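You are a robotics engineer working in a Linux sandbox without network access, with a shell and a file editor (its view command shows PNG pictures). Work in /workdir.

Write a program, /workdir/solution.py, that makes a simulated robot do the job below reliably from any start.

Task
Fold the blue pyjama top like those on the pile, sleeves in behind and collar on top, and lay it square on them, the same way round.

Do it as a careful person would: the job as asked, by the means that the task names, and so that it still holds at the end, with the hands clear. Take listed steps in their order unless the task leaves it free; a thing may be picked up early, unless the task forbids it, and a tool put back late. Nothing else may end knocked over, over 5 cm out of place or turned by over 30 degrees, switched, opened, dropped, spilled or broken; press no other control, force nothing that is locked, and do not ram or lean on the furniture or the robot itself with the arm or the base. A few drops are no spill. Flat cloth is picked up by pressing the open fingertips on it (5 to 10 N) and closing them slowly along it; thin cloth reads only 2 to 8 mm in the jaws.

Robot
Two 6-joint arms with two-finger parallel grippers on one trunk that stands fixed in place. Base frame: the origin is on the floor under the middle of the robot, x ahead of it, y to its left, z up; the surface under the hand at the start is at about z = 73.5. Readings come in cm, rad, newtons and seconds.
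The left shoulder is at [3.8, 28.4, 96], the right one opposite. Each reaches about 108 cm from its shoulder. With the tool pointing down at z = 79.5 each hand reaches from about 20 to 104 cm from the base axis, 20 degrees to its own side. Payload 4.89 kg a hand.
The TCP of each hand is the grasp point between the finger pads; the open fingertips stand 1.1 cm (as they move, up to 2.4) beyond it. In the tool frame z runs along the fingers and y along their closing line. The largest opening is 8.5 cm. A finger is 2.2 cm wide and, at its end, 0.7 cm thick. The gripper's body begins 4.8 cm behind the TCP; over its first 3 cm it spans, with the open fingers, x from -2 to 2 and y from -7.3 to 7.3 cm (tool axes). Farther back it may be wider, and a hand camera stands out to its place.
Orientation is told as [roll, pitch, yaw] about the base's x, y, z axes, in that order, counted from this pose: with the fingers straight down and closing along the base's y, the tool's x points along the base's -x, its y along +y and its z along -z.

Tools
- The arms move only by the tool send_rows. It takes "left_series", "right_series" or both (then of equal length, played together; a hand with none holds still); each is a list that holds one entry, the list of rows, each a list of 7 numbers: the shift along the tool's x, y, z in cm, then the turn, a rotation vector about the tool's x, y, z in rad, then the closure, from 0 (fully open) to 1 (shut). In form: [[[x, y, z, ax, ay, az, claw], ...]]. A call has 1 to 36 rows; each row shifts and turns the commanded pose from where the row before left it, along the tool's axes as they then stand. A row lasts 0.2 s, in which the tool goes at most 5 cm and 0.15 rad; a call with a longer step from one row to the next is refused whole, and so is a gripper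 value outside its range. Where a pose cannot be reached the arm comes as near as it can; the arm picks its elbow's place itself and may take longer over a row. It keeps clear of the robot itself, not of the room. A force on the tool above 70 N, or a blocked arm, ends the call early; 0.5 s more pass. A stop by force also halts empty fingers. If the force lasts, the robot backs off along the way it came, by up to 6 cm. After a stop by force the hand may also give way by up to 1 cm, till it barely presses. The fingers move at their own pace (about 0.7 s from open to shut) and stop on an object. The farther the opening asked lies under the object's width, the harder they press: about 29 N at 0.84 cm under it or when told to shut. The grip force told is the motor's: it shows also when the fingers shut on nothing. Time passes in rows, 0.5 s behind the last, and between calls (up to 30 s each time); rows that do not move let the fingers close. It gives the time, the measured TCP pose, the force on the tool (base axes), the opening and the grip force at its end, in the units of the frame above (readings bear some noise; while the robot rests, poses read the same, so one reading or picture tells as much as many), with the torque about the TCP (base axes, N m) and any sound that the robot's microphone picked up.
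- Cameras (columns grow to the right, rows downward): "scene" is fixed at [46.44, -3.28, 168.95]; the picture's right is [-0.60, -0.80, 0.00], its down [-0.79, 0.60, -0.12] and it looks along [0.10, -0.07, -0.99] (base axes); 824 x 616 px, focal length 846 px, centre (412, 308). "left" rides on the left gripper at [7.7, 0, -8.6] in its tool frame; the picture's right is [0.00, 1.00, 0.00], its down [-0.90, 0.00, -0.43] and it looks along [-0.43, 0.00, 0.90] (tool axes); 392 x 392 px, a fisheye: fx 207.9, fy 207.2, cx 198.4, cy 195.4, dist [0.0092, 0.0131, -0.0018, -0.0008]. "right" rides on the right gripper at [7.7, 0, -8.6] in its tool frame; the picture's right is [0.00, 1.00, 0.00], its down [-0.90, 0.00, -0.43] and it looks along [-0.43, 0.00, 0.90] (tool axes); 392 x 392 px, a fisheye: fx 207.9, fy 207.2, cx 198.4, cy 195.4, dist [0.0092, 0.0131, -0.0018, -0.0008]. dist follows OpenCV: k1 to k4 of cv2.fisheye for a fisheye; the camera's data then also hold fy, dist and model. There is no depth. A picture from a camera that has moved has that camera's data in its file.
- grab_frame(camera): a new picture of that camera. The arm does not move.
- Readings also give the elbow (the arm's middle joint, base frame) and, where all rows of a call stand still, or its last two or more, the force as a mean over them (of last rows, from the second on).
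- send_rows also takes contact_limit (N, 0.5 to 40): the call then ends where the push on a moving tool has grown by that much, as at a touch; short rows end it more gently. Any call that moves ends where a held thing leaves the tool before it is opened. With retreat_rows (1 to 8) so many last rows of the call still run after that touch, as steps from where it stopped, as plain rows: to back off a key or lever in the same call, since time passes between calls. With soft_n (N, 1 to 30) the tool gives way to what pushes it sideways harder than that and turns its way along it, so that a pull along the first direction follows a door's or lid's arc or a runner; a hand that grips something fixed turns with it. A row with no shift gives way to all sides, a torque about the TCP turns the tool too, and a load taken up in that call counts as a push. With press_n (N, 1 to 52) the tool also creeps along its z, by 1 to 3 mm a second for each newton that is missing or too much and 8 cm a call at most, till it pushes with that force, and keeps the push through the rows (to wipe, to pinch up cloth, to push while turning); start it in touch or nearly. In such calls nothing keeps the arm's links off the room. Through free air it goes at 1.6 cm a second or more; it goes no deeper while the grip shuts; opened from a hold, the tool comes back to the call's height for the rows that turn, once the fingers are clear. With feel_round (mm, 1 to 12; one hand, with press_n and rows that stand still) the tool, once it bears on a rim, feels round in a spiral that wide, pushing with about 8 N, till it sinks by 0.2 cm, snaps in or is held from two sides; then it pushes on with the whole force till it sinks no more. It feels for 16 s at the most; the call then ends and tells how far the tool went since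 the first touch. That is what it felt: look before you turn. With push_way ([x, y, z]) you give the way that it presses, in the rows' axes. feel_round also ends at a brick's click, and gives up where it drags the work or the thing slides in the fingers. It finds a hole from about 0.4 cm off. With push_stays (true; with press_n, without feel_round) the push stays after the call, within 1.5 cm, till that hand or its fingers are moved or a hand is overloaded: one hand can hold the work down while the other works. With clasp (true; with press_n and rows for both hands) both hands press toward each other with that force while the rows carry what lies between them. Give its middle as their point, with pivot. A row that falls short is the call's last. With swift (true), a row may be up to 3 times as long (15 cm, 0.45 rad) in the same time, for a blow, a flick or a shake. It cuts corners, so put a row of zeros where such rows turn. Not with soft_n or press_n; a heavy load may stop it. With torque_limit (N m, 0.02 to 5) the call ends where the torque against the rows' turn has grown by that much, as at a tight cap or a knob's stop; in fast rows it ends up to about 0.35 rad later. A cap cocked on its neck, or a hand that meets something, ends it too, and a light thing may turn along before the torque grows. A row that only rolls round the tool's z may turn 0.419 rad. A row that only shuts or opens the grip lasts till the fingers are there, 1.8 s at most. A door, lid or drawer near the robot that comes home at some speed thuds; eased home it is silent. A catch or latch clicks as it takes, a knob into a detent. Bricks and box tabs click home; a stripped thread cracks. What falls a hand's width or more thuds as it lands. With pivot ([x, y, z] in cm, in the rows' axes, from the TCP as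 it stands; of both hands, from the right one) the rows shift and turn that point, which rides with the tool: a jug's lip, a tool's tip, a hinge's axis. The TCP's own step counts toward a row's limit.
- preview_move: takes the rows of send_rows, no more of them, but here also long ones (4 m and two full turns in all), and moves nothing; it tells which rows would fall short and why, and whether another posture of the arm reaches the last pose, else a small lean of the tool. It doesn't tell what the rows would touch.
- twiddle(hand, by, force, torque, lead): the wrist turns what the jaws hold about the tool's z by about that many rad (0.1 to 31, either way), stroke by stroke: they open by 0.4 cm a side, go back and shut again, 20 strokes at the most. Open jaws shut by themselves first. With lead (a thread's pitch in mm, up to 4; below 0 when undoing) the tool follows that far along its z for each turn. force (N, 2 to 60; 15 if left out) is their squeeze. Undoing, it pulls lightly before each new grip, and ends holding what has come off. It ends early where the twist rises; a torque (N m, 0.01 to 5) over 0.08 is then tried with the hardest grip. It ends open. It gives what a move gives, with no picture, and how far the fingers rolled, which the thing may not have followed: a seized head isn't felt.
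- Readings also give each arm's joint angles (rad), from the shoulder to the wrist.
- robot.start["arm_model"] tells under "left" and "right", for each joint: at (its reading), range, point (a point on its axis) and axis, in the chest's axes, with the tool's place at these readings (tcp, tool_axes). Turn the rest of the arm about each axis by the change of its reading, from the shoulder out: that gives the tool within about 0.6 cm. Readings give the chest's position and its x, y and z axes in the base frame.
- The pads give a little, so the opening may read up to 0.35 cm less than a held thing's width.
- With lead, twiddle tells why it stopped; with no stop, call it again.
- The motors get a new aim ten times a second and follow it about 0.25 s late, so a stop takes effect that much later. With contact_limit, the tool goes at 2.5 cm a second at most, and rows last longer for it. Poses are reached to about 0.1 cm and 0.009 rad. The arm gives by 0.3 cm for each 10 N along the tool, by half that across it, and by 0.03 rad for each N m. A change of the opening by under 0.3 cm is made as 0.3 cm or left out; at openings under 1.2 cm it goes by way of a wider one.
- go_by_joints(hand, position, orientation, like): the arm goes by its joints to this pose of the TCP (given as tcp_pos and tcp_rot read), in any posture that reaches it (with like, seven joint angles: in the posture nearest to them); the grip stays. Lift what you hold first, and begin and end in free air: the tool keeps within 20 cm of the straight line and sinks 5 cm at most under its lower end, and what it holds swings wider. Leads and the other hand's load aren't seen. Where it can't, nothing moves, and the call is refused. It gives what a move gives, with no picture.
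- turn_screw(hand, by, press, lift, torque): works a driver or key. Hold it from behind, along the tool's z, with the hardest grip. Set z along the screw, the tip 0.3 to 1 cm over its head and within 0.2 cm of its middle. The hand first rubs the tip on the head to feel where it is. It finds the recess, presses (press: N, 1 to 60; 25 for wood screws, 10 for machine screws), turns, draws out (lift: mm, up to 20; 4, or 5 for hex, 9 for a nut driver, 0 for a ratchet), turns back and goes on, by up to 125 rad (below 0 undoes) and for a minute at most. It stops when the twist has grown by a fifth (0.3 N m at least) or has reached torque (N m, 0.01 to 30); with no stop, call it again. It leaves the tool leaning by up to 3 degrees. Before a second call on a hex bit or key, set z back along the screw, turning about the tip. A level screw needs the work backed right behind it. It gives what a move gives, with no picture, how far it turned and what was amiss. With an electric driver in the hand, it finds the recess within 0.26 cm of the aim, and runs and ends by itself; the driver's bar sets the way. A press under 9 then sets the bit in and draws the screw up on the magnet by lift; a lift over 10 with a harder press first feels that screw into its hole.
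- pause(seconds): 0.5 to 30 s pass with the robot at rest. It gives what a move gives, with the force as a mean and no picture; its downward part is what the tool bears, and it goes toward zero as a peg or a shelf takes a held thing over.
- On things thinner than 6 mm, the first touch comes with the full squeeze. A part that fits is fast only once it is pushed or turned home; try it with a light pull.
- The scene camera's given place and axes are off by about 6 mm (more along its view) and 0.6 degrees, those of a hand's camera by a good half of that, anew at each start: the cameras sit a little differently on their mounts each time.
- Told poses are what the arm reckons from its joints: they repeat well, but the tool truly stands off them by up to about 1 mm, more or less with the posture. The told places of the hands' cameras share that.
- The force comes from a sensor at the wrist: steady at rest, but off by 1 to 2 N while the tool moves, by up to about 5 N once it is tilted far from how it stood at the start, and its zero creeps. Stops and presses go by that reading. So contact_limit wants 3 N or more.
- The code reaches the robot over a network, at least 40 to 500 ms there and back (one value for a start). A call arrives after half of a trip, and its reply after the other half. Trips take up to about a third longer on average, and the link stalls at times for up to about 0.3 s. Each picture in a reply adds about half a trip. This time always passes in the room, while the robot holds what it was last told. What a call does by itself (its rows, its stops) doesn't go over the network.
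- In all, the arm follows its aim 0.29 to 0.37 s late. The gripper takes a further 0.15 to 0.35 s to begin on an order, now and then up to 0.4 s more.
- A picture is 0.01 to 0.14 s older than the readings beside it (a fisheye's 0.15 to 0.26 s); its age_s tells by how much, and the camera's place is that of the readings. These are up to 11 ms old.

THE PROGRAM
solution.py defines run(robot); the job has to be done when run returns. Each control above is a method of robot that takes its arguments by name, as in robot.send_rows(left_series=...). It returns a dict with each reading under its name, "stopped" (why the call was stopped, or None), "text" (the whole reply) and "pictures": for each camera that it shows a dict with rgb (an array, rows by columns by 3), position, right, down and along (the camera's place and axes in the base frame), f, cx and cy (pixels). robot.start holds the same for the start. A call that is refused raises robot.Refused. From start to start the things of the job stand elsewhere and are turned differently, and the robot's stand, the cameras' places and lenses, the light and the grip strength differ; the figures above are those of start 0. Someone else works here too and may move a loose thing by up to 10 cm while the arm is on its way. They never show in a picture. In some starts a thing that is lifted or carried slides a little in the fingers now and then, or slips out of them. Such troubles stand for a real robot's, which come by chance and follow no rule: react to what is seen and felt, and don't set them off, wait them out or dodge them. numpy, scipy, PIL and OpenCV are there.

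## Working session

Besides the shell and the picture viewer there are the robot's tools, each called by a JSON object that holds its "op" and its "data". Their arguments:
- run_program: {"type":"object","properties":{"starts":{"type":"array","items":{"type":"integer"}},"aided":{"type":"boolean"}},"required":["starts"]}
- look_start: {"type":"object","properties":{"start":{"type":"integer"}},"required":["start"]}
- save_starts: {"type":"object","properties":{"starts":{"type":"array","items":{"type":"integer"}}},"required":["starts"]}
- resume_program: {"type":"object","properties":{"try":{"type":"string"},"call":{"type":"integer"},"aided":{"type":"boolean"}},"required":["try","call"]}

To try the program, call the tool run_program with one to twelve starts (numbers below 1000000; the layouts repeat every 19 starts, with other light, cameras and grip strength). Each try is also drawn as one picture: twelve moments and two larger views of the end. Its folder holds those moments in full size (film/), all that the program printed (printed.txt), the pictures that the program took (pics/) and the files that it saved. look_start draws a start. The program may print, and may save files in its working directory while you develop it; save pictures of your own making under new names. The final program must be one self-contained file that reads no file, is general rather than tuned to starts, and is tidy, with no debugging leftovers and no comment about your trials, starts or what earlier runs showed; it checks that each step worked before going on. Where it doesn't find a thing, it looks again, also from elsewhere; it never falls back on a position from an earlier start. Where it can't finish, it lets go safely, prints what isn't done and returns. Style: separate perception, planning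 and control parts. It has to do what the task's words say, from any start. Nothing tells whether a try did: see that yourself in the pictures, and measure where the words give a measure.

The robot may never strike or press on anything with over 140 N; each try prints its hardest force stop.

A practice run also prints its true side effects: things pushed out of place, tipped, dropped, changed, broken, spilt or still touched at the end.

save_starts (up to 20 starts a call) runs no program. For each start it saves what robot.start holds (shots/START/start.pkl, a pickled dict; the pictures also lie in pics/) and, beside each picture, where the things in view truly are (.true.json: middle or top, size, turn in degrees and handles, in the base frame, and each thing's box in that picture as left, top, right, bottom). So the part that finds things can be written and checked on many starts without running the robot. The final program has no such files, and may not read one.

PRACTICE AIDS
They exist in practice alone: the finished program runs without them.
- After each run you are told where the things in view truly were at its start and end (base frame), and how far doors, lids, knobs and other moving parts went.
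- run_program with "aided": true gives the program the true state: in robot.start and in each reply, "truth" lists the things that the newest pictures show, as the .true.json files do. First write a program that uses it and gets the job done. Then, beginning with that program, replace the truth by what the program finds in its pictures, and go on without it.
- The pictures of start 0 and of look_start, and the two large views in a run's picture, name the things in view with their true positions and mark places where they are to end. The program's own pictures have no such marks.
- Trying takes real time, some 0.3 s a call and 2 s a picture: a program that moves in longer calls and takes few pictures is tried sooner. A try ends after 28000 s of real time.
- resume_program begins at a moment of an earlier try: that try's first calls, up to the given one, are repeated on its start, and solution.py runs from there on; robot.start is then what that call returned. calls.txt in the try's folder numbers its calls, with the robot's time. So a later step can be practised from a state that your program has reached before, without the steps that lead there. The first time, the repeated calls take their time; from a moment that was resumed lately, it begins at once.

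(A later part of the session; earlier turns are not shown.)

View /workdir/v/a.jpg

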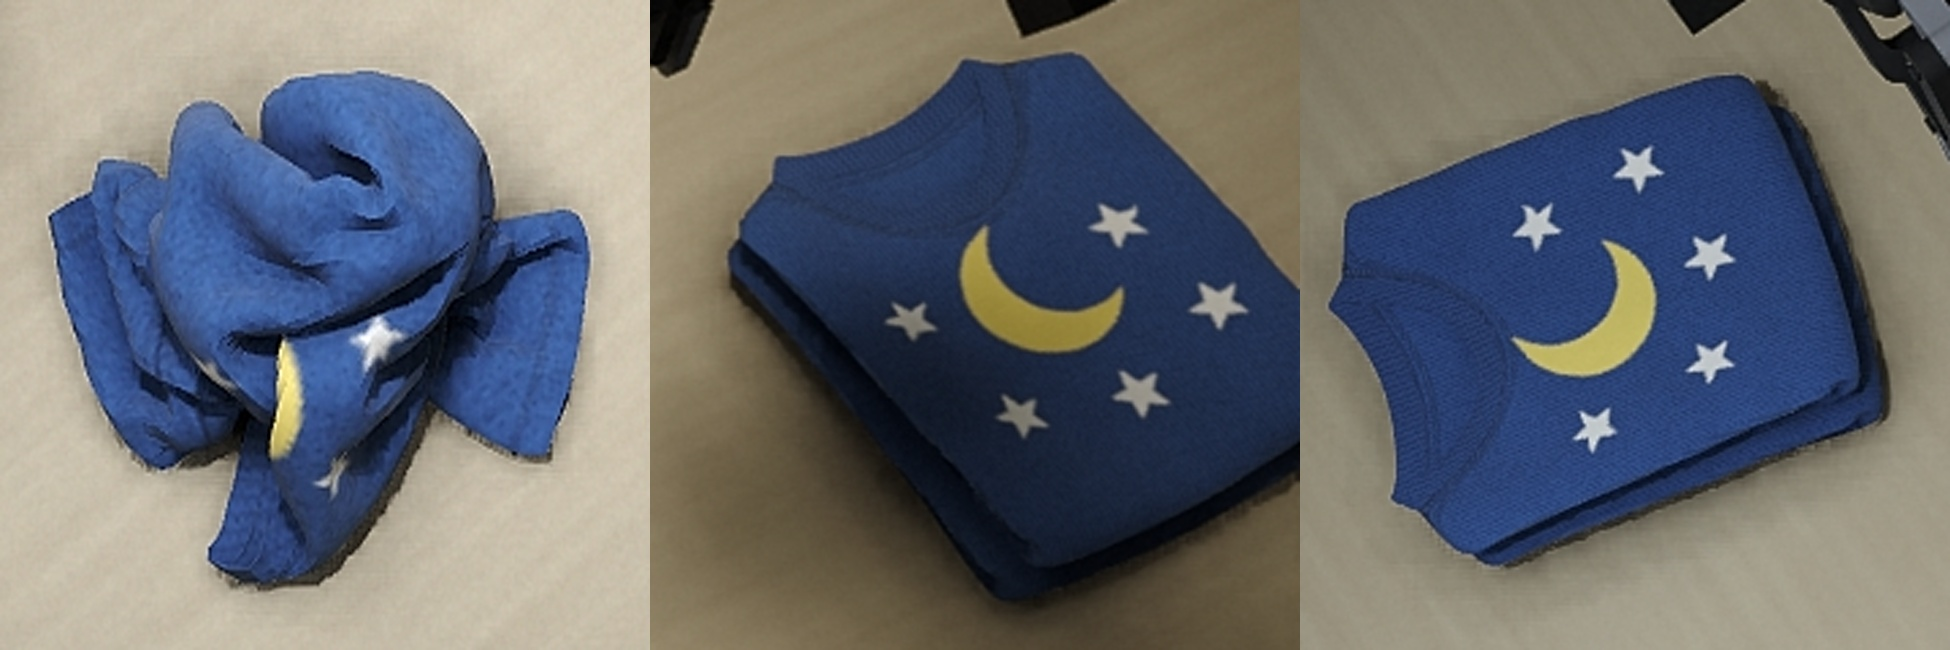

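```bash
mkdir -p /workdir/dev && cd /workdir/dev && cat > base.py <<'EOF'
import time
import numpy as np
import cv2
from scipy.spatial.transform import Rotation

HANDS = ("left", "right")
DOWN = np.diag([-1.0, 1.0, -1.0])


def orient(yaw=0.0, pitch=0.0, roll=0.0):
    return Rotation.from_euler("xyz", [roll, pitch, yaw]).as_matrix() @ DOWN


class Cam:
    def __init__(self, d):
        self.rgb = np.asarray(d["rgb"]) if "rgb" in d else None
        self.pos = np.array(d["position"], float)
        self.R = np.array([d["right"], d["down"], d["along"]], float).T
        self.f = np.array([d["f"], d.get("fy", d["f"])], float)
        self.c = np.array([d["cx"], d["cy"]], float)
        self.dist = np.array(d["dist"], float) if d.get("model") == "fisheye" else None

    def project(self, P):
        q = (np.asarray(P, float) - self.pos) @ self.R
        if self.dist is None:
            return q[..., :2] / q[..., 2:] * self.f + self.c
        r = np.hypot(q[..., 0], q[..., 1])
        t = np.arctan2(r, q[..., 2])
        t2 = np.minimum(t, 1.5) ** 2
        k = self.dist
        td = t * (1 + t2 * (k[0] + t2 * (k[1] + t2 * (k[2] + t2 * k[3]))))
        return q[..., :2] * (td / np.maximum(r, 1e-9))[..., None] * self.f + self.c

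    def ray(self, uv):
        m = (np.asarray(uv, float) - self.c) / self.f
        if self.dist is None:
            d = np.concatenate([m, np.ones_like(m[..., :1])], -1)
        else:
            td = np.maximum(np.linalg.norm(m, axis=-1), 1e-9)
            t = td.copy()
            k = self.dist
            for _ in range(8):
                t2 = t * t
                t = td / (1 + t2 * (k[0] + t2 * (k[1] + t2 * (k[2] + t2 * k[3]))))
            d = np.concatenate([m * (np.sin(t) / td)[..., None], np.cos(t)[..., None]], -1)
        d = d @ self.R.T
        return d / np.linalg.norm(d, axis=-1, keepdims=True)

    def on_plane(self, uv, z):
        d = self.ray(uv)
        return self.pos + d * ((z - self.pos[2]) / d[..., 2])[..., None]


class Arms:
    def __init__(self, robot):
        self.robot = robot
        self.last = robot.start
        self.claw = {h: 0.0 if robot.start[h + "_finger_gap"] > 2 else 1.0 for h in HANDS}

    def pos(self, h):
        return np.array(self.last[h + "_tcp_pos"], float)

    def rot(self, h):
        r, p, y = self.last[h + "_tcp_rot"]
        return orient(y, p, r)

    def show(self, tag=""):
        L = self.last
        print(tag, "t=%.1f" % L["time"], L["stopped"] or "", *[
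            f"| {h[0]} {L[h+'_tcp_pos']} gap {L[h+'_finger_gap']} F {L[h+'_force']}" for h in HANDS], flush=True)

    def rows(self, h, poses):
        p, R = self.pos(h), self.rot(h)
        out = []
        for q, S, c in poses:
            out.append([*map(float, R.T @ (q - p)), *map(float, Rotation.from_matrix(R.T @ S).as_rotvec()), float(c)])
            p, R = q, S
        return out

    def move(self, step=4.8, turn=0.145, settle=0, opts=None, **paths):
        """paths: hand -> list of (pos, rot, claw); None keeps the value."""
        paths = {h: (w if isinstance(w, list) else [w]) for h, w in paths.items()}
        cur = {h: (self.pos(h), self.rot(h), self.claw[h]) for h in paths}
        dense = {h: [] for h in paths}
        steps = step if isinstance(step, list) else [step] * 99
        for i in range(max(map(len, paths.values()))):
            nxt, n = {}, 1
            for h, w in paths.items():
                q, S, c = w[min(i, len(w) - 1)]
                p, R, c0 = cur[h]
                nxt[h] = (p if q is None else np.array(q, float), R if S is None else S, c0 if c is None else c)
                ang = np.linalg.norm(Rotation.from_matrix(R.T @ nxt[h][1]).as_rotvec())
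                n = max(n, int(np.ceil(np.linalg.norm(nxt[h][0] - p) / steps[i])), int(np.ceil(ang / turn)))
            for h in paths:
                (p, R, c0), (q, S, c) = cur[h], nxt[h]
                v = Rotation.from_matrix(R.T @ S).as_rotvec()
                for k in range(1, n + 1):
                    dense[h].append((p + (q - p) * k / n, R @ Rotation.from_rotvec(v * k / n).as_matrix(), c0 + (c - c0) * k / n))
            cur = nxt
        for h in paths:
            dense[h] += [dense[h][-1]] * settle
        rows = {h: self.rows(h, dense[h]) for h in paths}
        n = len(next(iter(rows.values())))
        for a in range(0, n, 36):
            t0 = time.time()
            self.last = self.robot.send_rows(**{h + "_series": r[a:a + 36] for h, r in rows.items()}, **(opts or {}))
            for h in paths:
                self.claw[h] = rows[h][a:a + 36][-1][6]
            self.show("move %d rows %.1fs pics=%s" % (len(rows[h][a:a+36]), time.time() - t0, list(self.last.get("pictures", {}))))
            if self.last["stopped"]:
                break
        return self.last

    def pinch(self, hands, force=7, n=10, start=None):
        rows = {}
        for h in hands:
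            c0 = self.claw[h]
            rows[h + "_series"] = [[[0] * 6 + [c0]] * 4 + [[0] * 6 + [c0 + (1 - c0) * (k + 1) / n] for k in range(n)] + [[0] * 6 + [1.0]] * 3][0]
            self.claw[h] = 1.0
        self.last = self.robot.send_rows(**{k: [v] for k, v in rows.items()}, press_n=force)
        self.show("pinch")

    def cam(self, name):
        r = self.robot.grab_frame(camera=name)
        return Cam(r["pictures"][name])


def truth(r, name="blue pyjama top"):
    t = r.get("truth")
    if isinstance(t, dict):
        t = t.get("things", t)
    return [x for x in (t or []) if x["name"] == name]
EOF
sed -i 's/h + "_series": r\[a:a + 36\] for/h + "_series": [r[a:a + 36]] for/' base.py
cat > mk.sh <<'EOF'
#!/bin/bash
cd /workdir/dev; cat "$@" > /workdir/solution.py; python3 -m py_compile /workdir/solution.py && echo built
EOF
chmod +x mk.sh
cat > e1.py <<'EOF'

def run(robot):
    import os
    print(os.getcwd(), os.listdir('.'), os.path.exists('/workdir/dev'))
    A = Arms(robot)
    print(robot.start.get("truth"))
    # start 13: cuff corner at own_corners[3]
    t = truth(robot.start)[0]
    c = np.array(t["own_corners"][3]); cen = np.array(t["centre"])
    p = c + (cen - c) / np.linalg.norm((cen - c)[:2]) * 2.0
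    p[1] -= 2
    R = orient(0.6)
    A.move(right=([p[0], p[1], 100], R, 0.5), left=([50, 30, 110], orient(0), 0))
    print(A.last["text"])
    A.cam("right")
    A.move(right=([p[0], p[1], 78], R, 0.5))
    A.move(right=([p[0], p[1], 73], R, 0.5), step=1, opts=dict(contact_limit=5))
    print(A.last["text"])
    A.pinch(["right"])
    print(A.last["text"])
    A.cam("right")
    A.move(right=([p[0], p[1], 100], R, 1))
    A.cam("scene")
    A.move(right=([p[0], p[1], 135], R, 1))
    A.cam("scene")
    A.move(left=([45, 35, 110], orient(0, 0, -1.3), 0))
    r = robot.grab_frame(camera="left")
    print(r["text"], r.get("truth"))
EOF
./mk.sh base.py e1.py
```

```text
built
```

{"op": "run_program", "data": {"starts": [13], "aided": true}}

```text
start 13: the program ran to its end; ended at 24 s after 12 calls; force stops 0; side effects: pyjama is still touched; picture: runs/002_start13/film.png
truly, at the start (base frame, cm): blue pyjama top middle [51.6, -5.0, 77.0], its own corners (two of the hem, then the upper outer ends) [[53.4, -9.2, 73.8], [52.8, -5.1, 73.6], [57.2, 1.5, 73.6], [42.2, -9.7, 73.6]], the middle of its top edge [48.7, -0.3, 74.2], 20% lying open; cover of the grey paperback book middle [83.0, 47.0, 106.9], turned to -0.0 degrees (shut 0.0, open 180.0); front half of the grey paperback book middle [83.0, 47.0, 106.4], turned to -0.0 degrees (shut 0.0, open 180.0); grey paperback book middle [83.0, 47.0, 105.5], turned -84.0 degrees
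truly, at the end (base frame, cm): blue pyjama top middle [45.9, -10.1, 108.4], its own corners (two of the hem, then the upper outer ends) [[44.5, -0.9, 102.1], [43.3, -12.1, 86.5], [47.4, -9.1, 89.0], [43.7, -11.0, 131.9]], the middle of its top edge [44.8, -3.4, 111.3], 13% lying open; cover of the grey paperback book middle [83.0, 47.0, 106.9], turned to -0.0 degrees (shut 0.0, open 180.0)
truly, parts that move: cover of the grey paperback book turns from 0 (shut) to 180 (open) degrees: -0 at the start, -0 to -0 on the way, -0 at the end; front half of the grey paperback book turns from 0 (shut) to 180 (open) degrees: -0 at the start, -0 to -0 on the way, -0 at the end
.0, -0.01, -0.01]
left_finger_gap: 8.51
left_gripper_force: 0.1
left_joint angles: [-0.033, -0.129, 0.0, 1.799, 1.67, 1.571, -0.033]
left_elbow: [0.59, 41.12, 138.12]
right_tcp_pos: [43.98, -10.83, 75.95]
right_tcp_rot: [0.0, 0.002, 0.601]
right_force: [-0.1, 0.1, 2.0]
right_torque: [0.0, 0.0, 0.0]
right_finger_gap: 4.29
right_gripper_force: 0.1
right_joint angles: [0.41, 0.443, 0.0, 2.19, 2.63, 1.571, -0.188]
right_elbow: [22.41, -34.11, 134.39]
right joints allow a turn about the tool's z of: [3.142, -2.793]
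chest position: [-0.0, 0.01, 96.0]
chest axes: [[1.0, 0.0, 0.0], [0.0, 1.0, 0.0], [0.0, 0.0, 1.0]]
stopped in row 4 (right hand): the force on the tool changed by as much as was asked; the commanded pose now lies on the row's line, as far along as the tool got
pinch t=15.6  | l [49.91, 30.03, 110.02] gap 8.51 F [-0.2, -0.1, 0.1] | r [44.03, -10.81, 76.12] gap 0.55 F [0.6, -0.6, 7.7]
time: 15.6
left_tcp_pos: [49.91, 30.03, 110.02]
left_tcp_rot: [0.0, 0.0, 0.0]
left_force: [-0.2, -0.1, 0.1]
left_mean force: [-0.28, -0.12, 0.21]
left_torque: [0.0, -0.02, -0.01]
left_finger_gap: 8.51
left_gripper_force: 0.1
left_joint angles: [-0.033, -0.129, 0.0, 1.799, 1.67, 1.571, -0.033]
left_elbow: [0.59, 41.12, 138.12]
right_tcp_pos: [44.03, -10.81, 76.12]
right_tcp_rot: [-0.004, 0.002, 0.597]
right_force: [0.6, -0.6, 7.7]
right_mean force: [0.37, -0.76, 7.13]
right_torque: [-0.12, -0.08, 0.0]
right_finger_gap: 0.55
right_gripper_force: 5.5
right_joint angles: [0.414, 0.44, 0.0, 2.187, 2.627, 1.574, -0.183]
right_elbow: [22.3, -34.1, 134.5]
right joints allow a turn about the tool's z of: [3.142, -2.793]
chest position: [-0.01, 0.01, 96.0]
chest axes: [[1.0, 0.0, 0.0001], [0.0, 1.0, 0.0], [-0.0001, 0.0, 1.0]]
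move 5 rows 26.2s pics=[] t=17.6  | l [49.92, 30.02, 110.01] gap 8.51 F [-0.4, -0.3, -0.2] | r [43.86, -10.98, 99.73] gap 0.53 F [0.3, 0.3, -0.1]
move 8 rows 28.7s pics=[] t=20.3  | l [49.92, 30.03, 110.01] gap 8.51 F [-0.8, 0.0, 0.0] | r [44.02, -10.75, 135.01] gap 0.53 F [-0.6, -0.2, -0.6]
move 9 rows 20.7s pics=[] t=23.3  | l [44.99, 34.95, 110.04] gap 8.51 F [1.3, -3.2, -1.0] | r [44.03, -10.74, 135.02] gap 0.53 F [-0.3, -0.1, -0.9]
taken [{'name': 'blue pyjama top', 'centre': [45.8, -10.1, 108.4], 'corners': [[51.6, -18.4, 94.6], [55.3, -9.2, 92.6], [43.7, -0.1, 102.2], [35.8, -10.7, 94.7]], 'top_z': 134.3, 'own_corners': [[44.6, -0.9, 102.1], [43.1, -12.1, 86.5], [47.2, -9.1, 89.0], [43.7, -11.0, 131.9]], 'lies_open': 0.13, 'neck': [44.9, -3.4, 111.3]}]
```

```bash
cd /workdir; ls -R runs/002_start13 | head -60; head -20 runs/002_start13/printed.txt | cut -c1-300; cat runs/002_start13/calls.txt | cut -c1-200
```

```text
runs/002_start13:
calls.txt
film
film.png
pics
printed.txt
solution.py

runs/002_start13/film:
00_0s.png
01_0s.png
02_6s.png
03_6s.png
04_16s.png
05_16s.png
06_18s.png
07_18s.png
08_20s.png
09_20s.png
10_24s.png
11_24s.png

runs/002_start13/pics:
000_left.json
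000_left.png
000_right.json
000_right.png
000_scene.json
000_scene.png
002_right.json
002_right.png
008_right.json
008_right.png
010_scene.json
010_scene.png
012_scene.json
012_scene.png
014_left.json
014_left.png
/workdir/runs/002_start13 ['.link', 'solution.py', 'printed.txt', 'pics'] True
[{'name': 'blue pyjama top', 'centre': [51.6, -5.0, 77.0], 'corners': [[56.4, -12.6, 73.7], [59.7, 3.3, 74.6], [43.7, 3.4, 73.6], [42.4, -11.9, 73.7]], 'top_z': 85.2, 'own_corners': [[53.4, -9.2, 73.8], [52.8, -5.1, 73.6], [57.2, 1.5, 73.6], [42.2, -9.7, 73.6]], 'lies_open': 0.2, 'neck': [48.7, -0.3
move 5 rows 2.6s pics=[] t=1.8  | l [49.9, 30.06, 110.02] gap 8.51 F [-0.5, 0.1, 0.1] | r [43.99, -10.8, 99.98] gap 4.29 F [0.4, -0.2, -0.6]
time: 1.8
left_tcp_pos: [49.9, 30.06, 110.02]
left_tcp_rot: [-0.004, 0.0, 0.0]
left_force: [-0.5, 0.1, 0.1]
left_torque: [0.01, -0.07, -0.01]
left_finger_gap: 8.51
left_gripper_force: 0.0
left_joint angles: [-0.035, -0.131, 0.0, 1.801, 1.67, 1.567, -0.035]
left_elbow: [0.5, 41.07, 138.11]
right_tcp_pos: [43.99, -10.8, 99.98]
right_tcp_rot: [-0.002, -0.002, 0.604]
right_force: [0.4, -0.2, -0.6]
right_torque: [0.05, 0.04, 0.01]
right_finger_gap: 4.29
right_gripper_force: 0.1
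right_joint angles: [0.412, 0.017, 0.0, 1.929, 1.948, 1.571, -0.192]
right_elbow: [6.41, -41.1, 138.49]
1 1.8 s send_rows
2 2.0 s grab_frame
3 3.9 s send_rows
4 5.9 s send_rows
5 15.6 s send_rows
6 15.7 s grab_frame
7 17.6 s send_rows
8 17.7 s grab_frame
9 20.3 s send_rows
10 20.4 s grab_frame
11 23.3 s send_rows
12 23.5 s grab_frame
```

View /workdir/runs/002_start13/film.png

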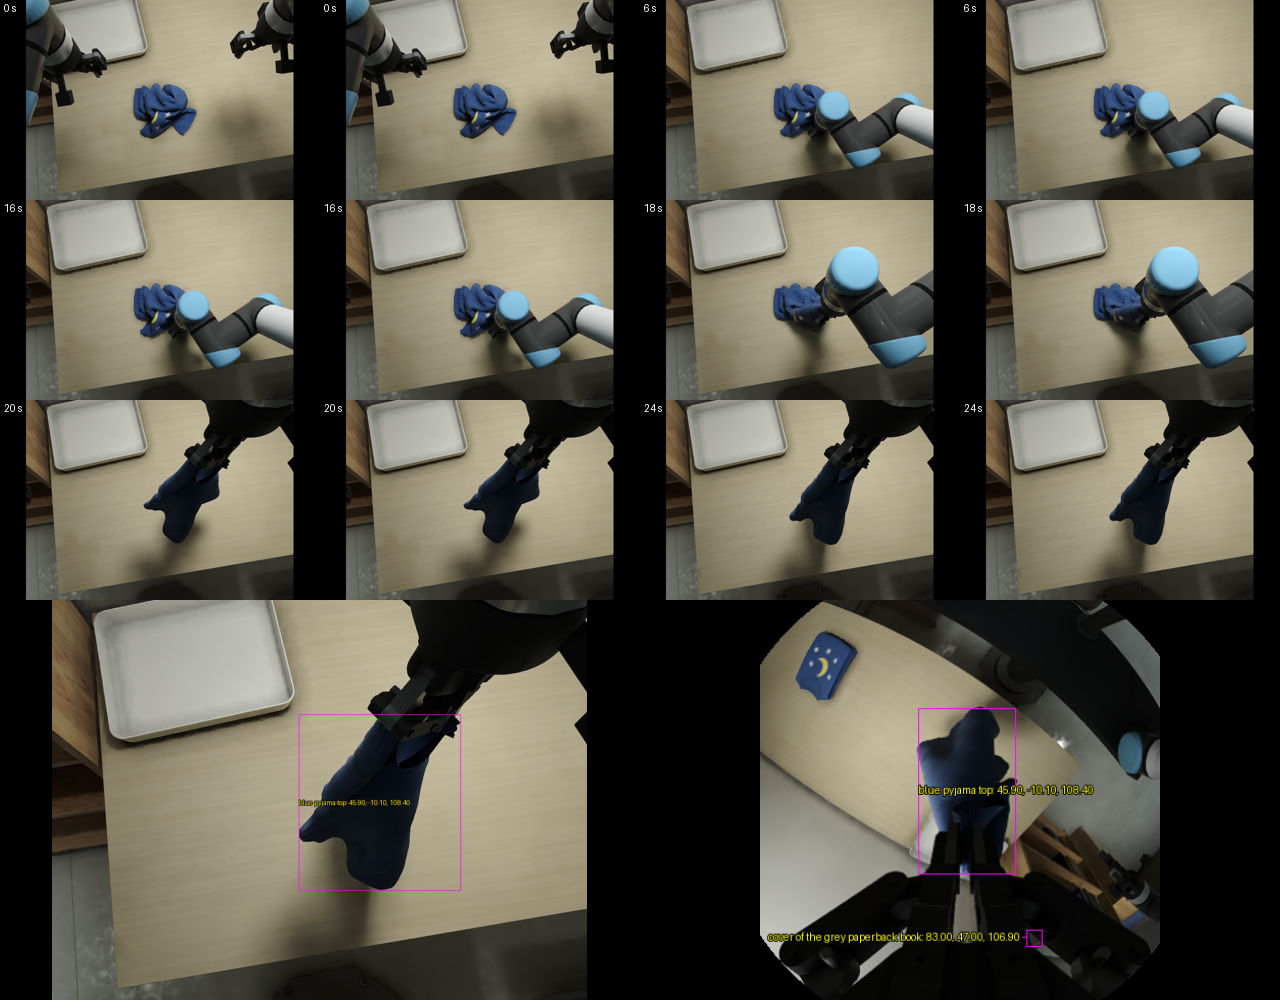

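```bash
cd /workdir; which gcc g++ cc clang rustc; python3 --version; python3 -c "
import pkgutil; print([m.name for m in pkgutil.iter_modules() if not m.name.startswith('_')][-120:])" | tr -d "'" | cut -c1-1500; grep move runs/002_start13/printed.txt | cut -c1-200; python3 -c "
import cv2,numpy as np
d='runs/002_start13/pics/'
cv2.imwrite('v/a.jpg',np.hstack([cv2.resize(cv2.imread(d+x),(640,640),interpolation=cv2.INTER_CUBIC) for x in ('002_right.png','008_right.png','014_left.png')]))
"
```

```text
Python 3.13.15
[ntpath, nturl2path, numbers, opcode, operator, optparse, os, pathlib, pdb, pickle, pickletools, pkgutil, platform, plistlib, poplib, posixpath, pprint, profile, pstats, pty, py_compile, pyclbr, pydoc, pydoc_data, queue, quopri, random, re, reprlib, rlcompleter, runpy, sched, secrets, selectors, shelve, shlex, shutil, signal, site, smtplib, socket, socketserver, sqlite3, sre_compile, sre_constants, sre_parse, ssl, stat, statistics, string, stringprep, struct, subprocess, symtable, sysconfig, tabnanny, tarfile, tempfile, test, textwrap, this, threading, timeit, tkinter, token, tokenize, tomllib, trace, traceback, tracemalloc, tty, turtle, turtledemo, types, typing, unittest, urllib, uuid, venv, warnings, wave, weakref, webbrowser, wsgiref, xml, xmlrpc, zipapp, zipfile, zipimport, zoneinfo, array, binascii, cmath, fcntl, grp, math, mmap, pyexpat, readline, resource, select, syslog, termios, unicodedata, xxlimited, xxlimited_35, xxsubtype, zlib, OpenGL, PIL, absl, etils, fsspec, glfw, importlib_resources, mujoco, numpy, scipy, typing_extensions, zipp]
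[{'name': 'blue pyjama top', 'centre': [51.6, -5.0, 77.0], 'corners': [[56.4, -12.6, 73.7], [59.7, 3.3, 74.6], [43.7, 3.4, 73.6], [42.4, -11.9, 73.7]], 'top_z': 85.2, 'own_corners': [[53.4, -9.2, 73.8
move 5 rows 2.6s pics=[] t=1.8  | l [49.9, 30.06, 110.02] gap 8.51 F [-0.5, 0.1, 0.1] | r [43.99, -10.8, 99.98] gap 4.29 F [0.4, -0.2, -0.6]
move 5 rows 2.4s pics=[] t=3.9  | l [49.93, 30.04, 110.01] gap 8.51 F [0.0, -0.1, 0.1] | r [43.88, -10.8, 78.03] gap 4.29 F [0.0, 0.0, 0.1]
move 6 rows 10.8s pics=[] t=5.9 stopped in row 4 (right hand): the force on the tool changed by as much as was asked; the commanded pose now lies on the row's line, as far along as the tool got | l [4
move 5 rows 26.2s pics=[] t=17.6  | l [49.92, 30.02, 110.01] gap 8.51 F [-0.4, -0.3, -0.2] | r [43.86, -10.98, 99.73] gap 0.53 F [0.3, 0.3, -0.1]
move 8 rows 28.7s pics=[] t=20.3  | l [49.92, 30.03, 110.01] gap 8.51 F [-0.8, 0.0, 0.0] | r [44.02, -10.75, 135.01] gap 0.53 F [-0.6, -0.2, -0.6]
move 9 rows 20.7s pics=[] t=23.3  | l [44.99, 34.95, 110.04] gap 8.51 F [1.3, -3.2, -1.0] | r [44.03, -10.74, 135.02] gap 0.53 F [-0.3, -0.1, -0.9]which: no gcc in (/usr/local/sbin:/usr/local/bin:/usr/sbin:/usr/bin:/sbin:/bin)
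which: no g++ in (/usr/local/sbin:/usr/local/bin:/usr/sbin:/usr/bin:/sbin:/bin)
which: no cc in (/usr/local/sbin:/usr/local/bin:/usr/sbin:/usr/bin:/sbin:/bin)
which: no clang in (/usr/local/sbin:/usr/local/bin:/usr/sbin:/usr/bin:/sbin:/bin)
which: no rustc in (/usr/local/sbin:/usr/local/bin:/usr/sbin:/usr/bin:/sbin:/bin)
```

View /workdir/v/a.jpg

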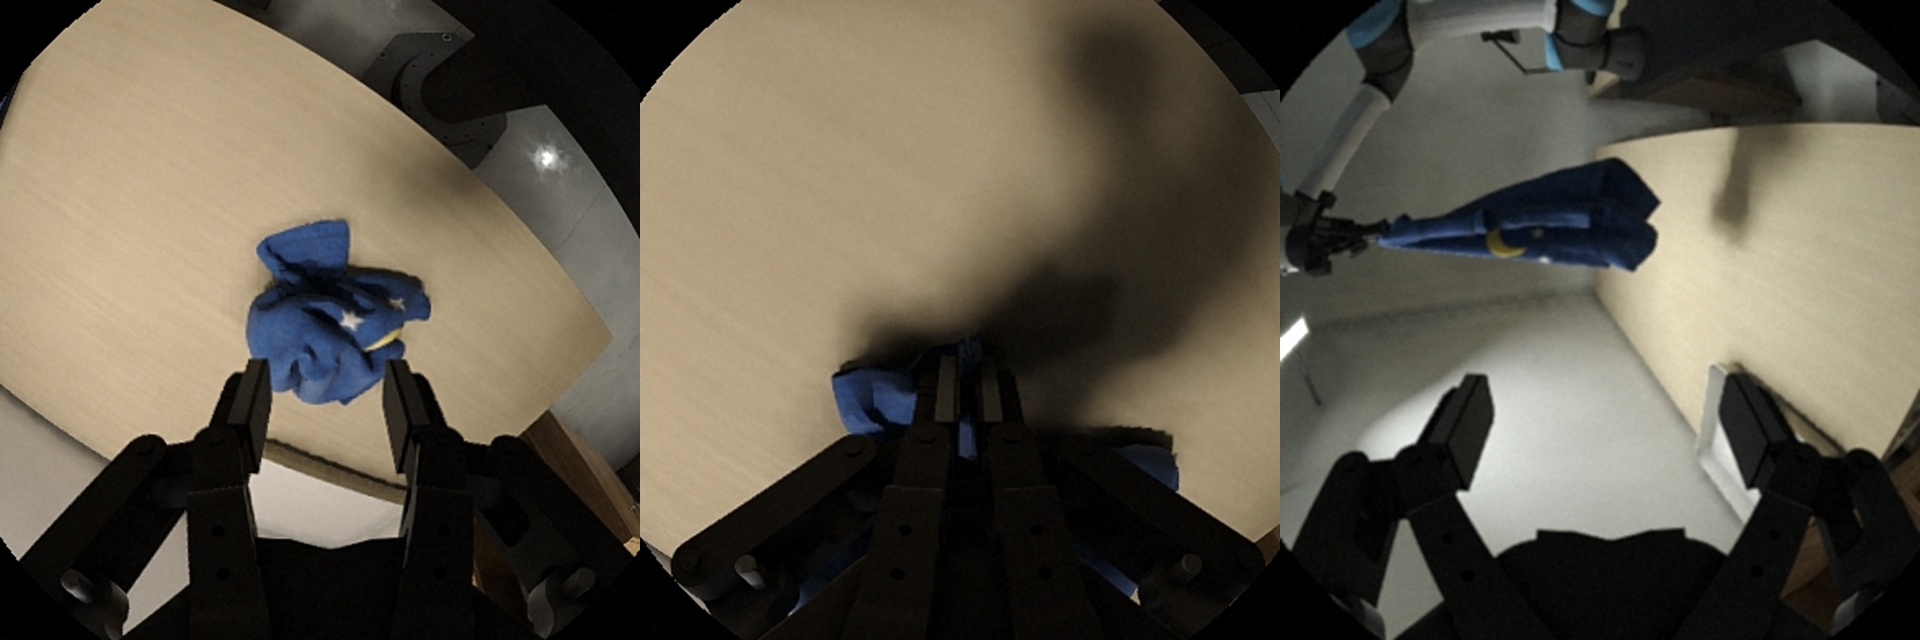

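```bash
cd /workdir/dev && cat > e2.py <<'EOF'

def pinch_fast(A, hands, force=7, n=8):
    rows = {}
    for h in hands:
        c0 = A.claw[h]
        rows[h + "_series"] = [[[0, 0, 0, 0, 0, 0, c0]] * 2 + [[0.03 * (-1) ** k, 0, 0, 0, 0, 0, c0 + (1 - c0) * (k + 1) / n] for k in range(n)] + [[0] * 6 + [1.0]]]
        A.claw[h] = 1.0
    t0 = time.time()
    A.last = A.robot.send_rows(**rows, press_n=force)
    A.show("pinch %.0fs" % (time.time() - t0))


def run(robot):
    import os
    s = int(os.getcwd().split("start")[-1])
    print("wall", time.time())
    A = Arms(robot)
    t = truth(robot.start)[0]
    cen = np.array(t["centre"])
    cl, cr = np.array(t["own_corners"][2]), np.array(t["own_corners"][3])
    u = cl - cr; u[2] = 0; u /= np.linalg.norm(u)
    a = np.arctan2(u[1], u[0]) - 0.64   # 0 for start 13
    Rz = Rotation.from_euler("z", a).as_matrix()
    pl = cl + Rz @ [-2.0, 0.3, 0]
    pr = cr + Rz @ [2.0, -1.0, 0]
    Rr = orient(a + 1.0, 0.25)
    Rl = orient(a - 1.57, 0.25)
    up = lambda p, z: [p[0], p[1], z]
    A.move(right=(up(pr, 92) + Rz @ [0, -6, 0], Rr, 0.5), left=(up(pl, 92) + Rz @ [0, 6, 0], Rl, 0.5))
    A.cam("left"); A.cam("right")
    A.move(right=(up(pr, 76.6), Rr, 0.5), left=(up(pl, 76.6), Rl, 0.5))
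    pinch_fast(A, HANDS)
    y0 = -5
    x0 = cen[0]
    R = dict(right=orient(1.57), left=orient(-1.57))
    A.move(right=[(up(pr, 90), Rr, 1), ([x0, y0 - 18, 125], R["right"], 1)], left=[(up(pl, 90), Rl, 1), ([x0, y0 + 18, 125], R["left"], 1)])
    for w in (20, 22):
        A.move(right=([x0, y0 - w, 125], None, 1), left=([x0, y0 + w, 125], None, 1), settle=2)
        r = robot.grab_frame(camera="scene"); print(truth(r))
    A.cam("left"); A.cam("right")
    w = 21
    near = {13: 28, 2: 28, 3: 28, 9: 23}[s]
    A.move(right=[([near + 38, y0 - w, 122], None, 1), ([near + 36, y0 - w, 110], None, 1), ([near + 4, y0 - w, 78], None, 1)],
           left=[([near + 38, y0 + w, 122], None, 1), ([near + 36, y0 + w, 110], None, 1), ([near + 4, y0 + w, 78], None, 1)], step=4)
    A.move(right=(None, None, 0.5), left=(None, None, 0.5))
    A.move(right=[([near + 4, y0 - w, 90], None, 0.5), ([near + 14, y0 - 40, 110], orient(0), 0)], left=[([near + 4, y0 + w, 90], None, 0.5), ([near + 14, y0 + 35, 110], orient(0), 0)])
    r = robot.grab_frame(camera="scene"); print(truth(r))
    print("wall", time.time())
EOF
./mk.sh base.py e2.py
```

```text
built
```

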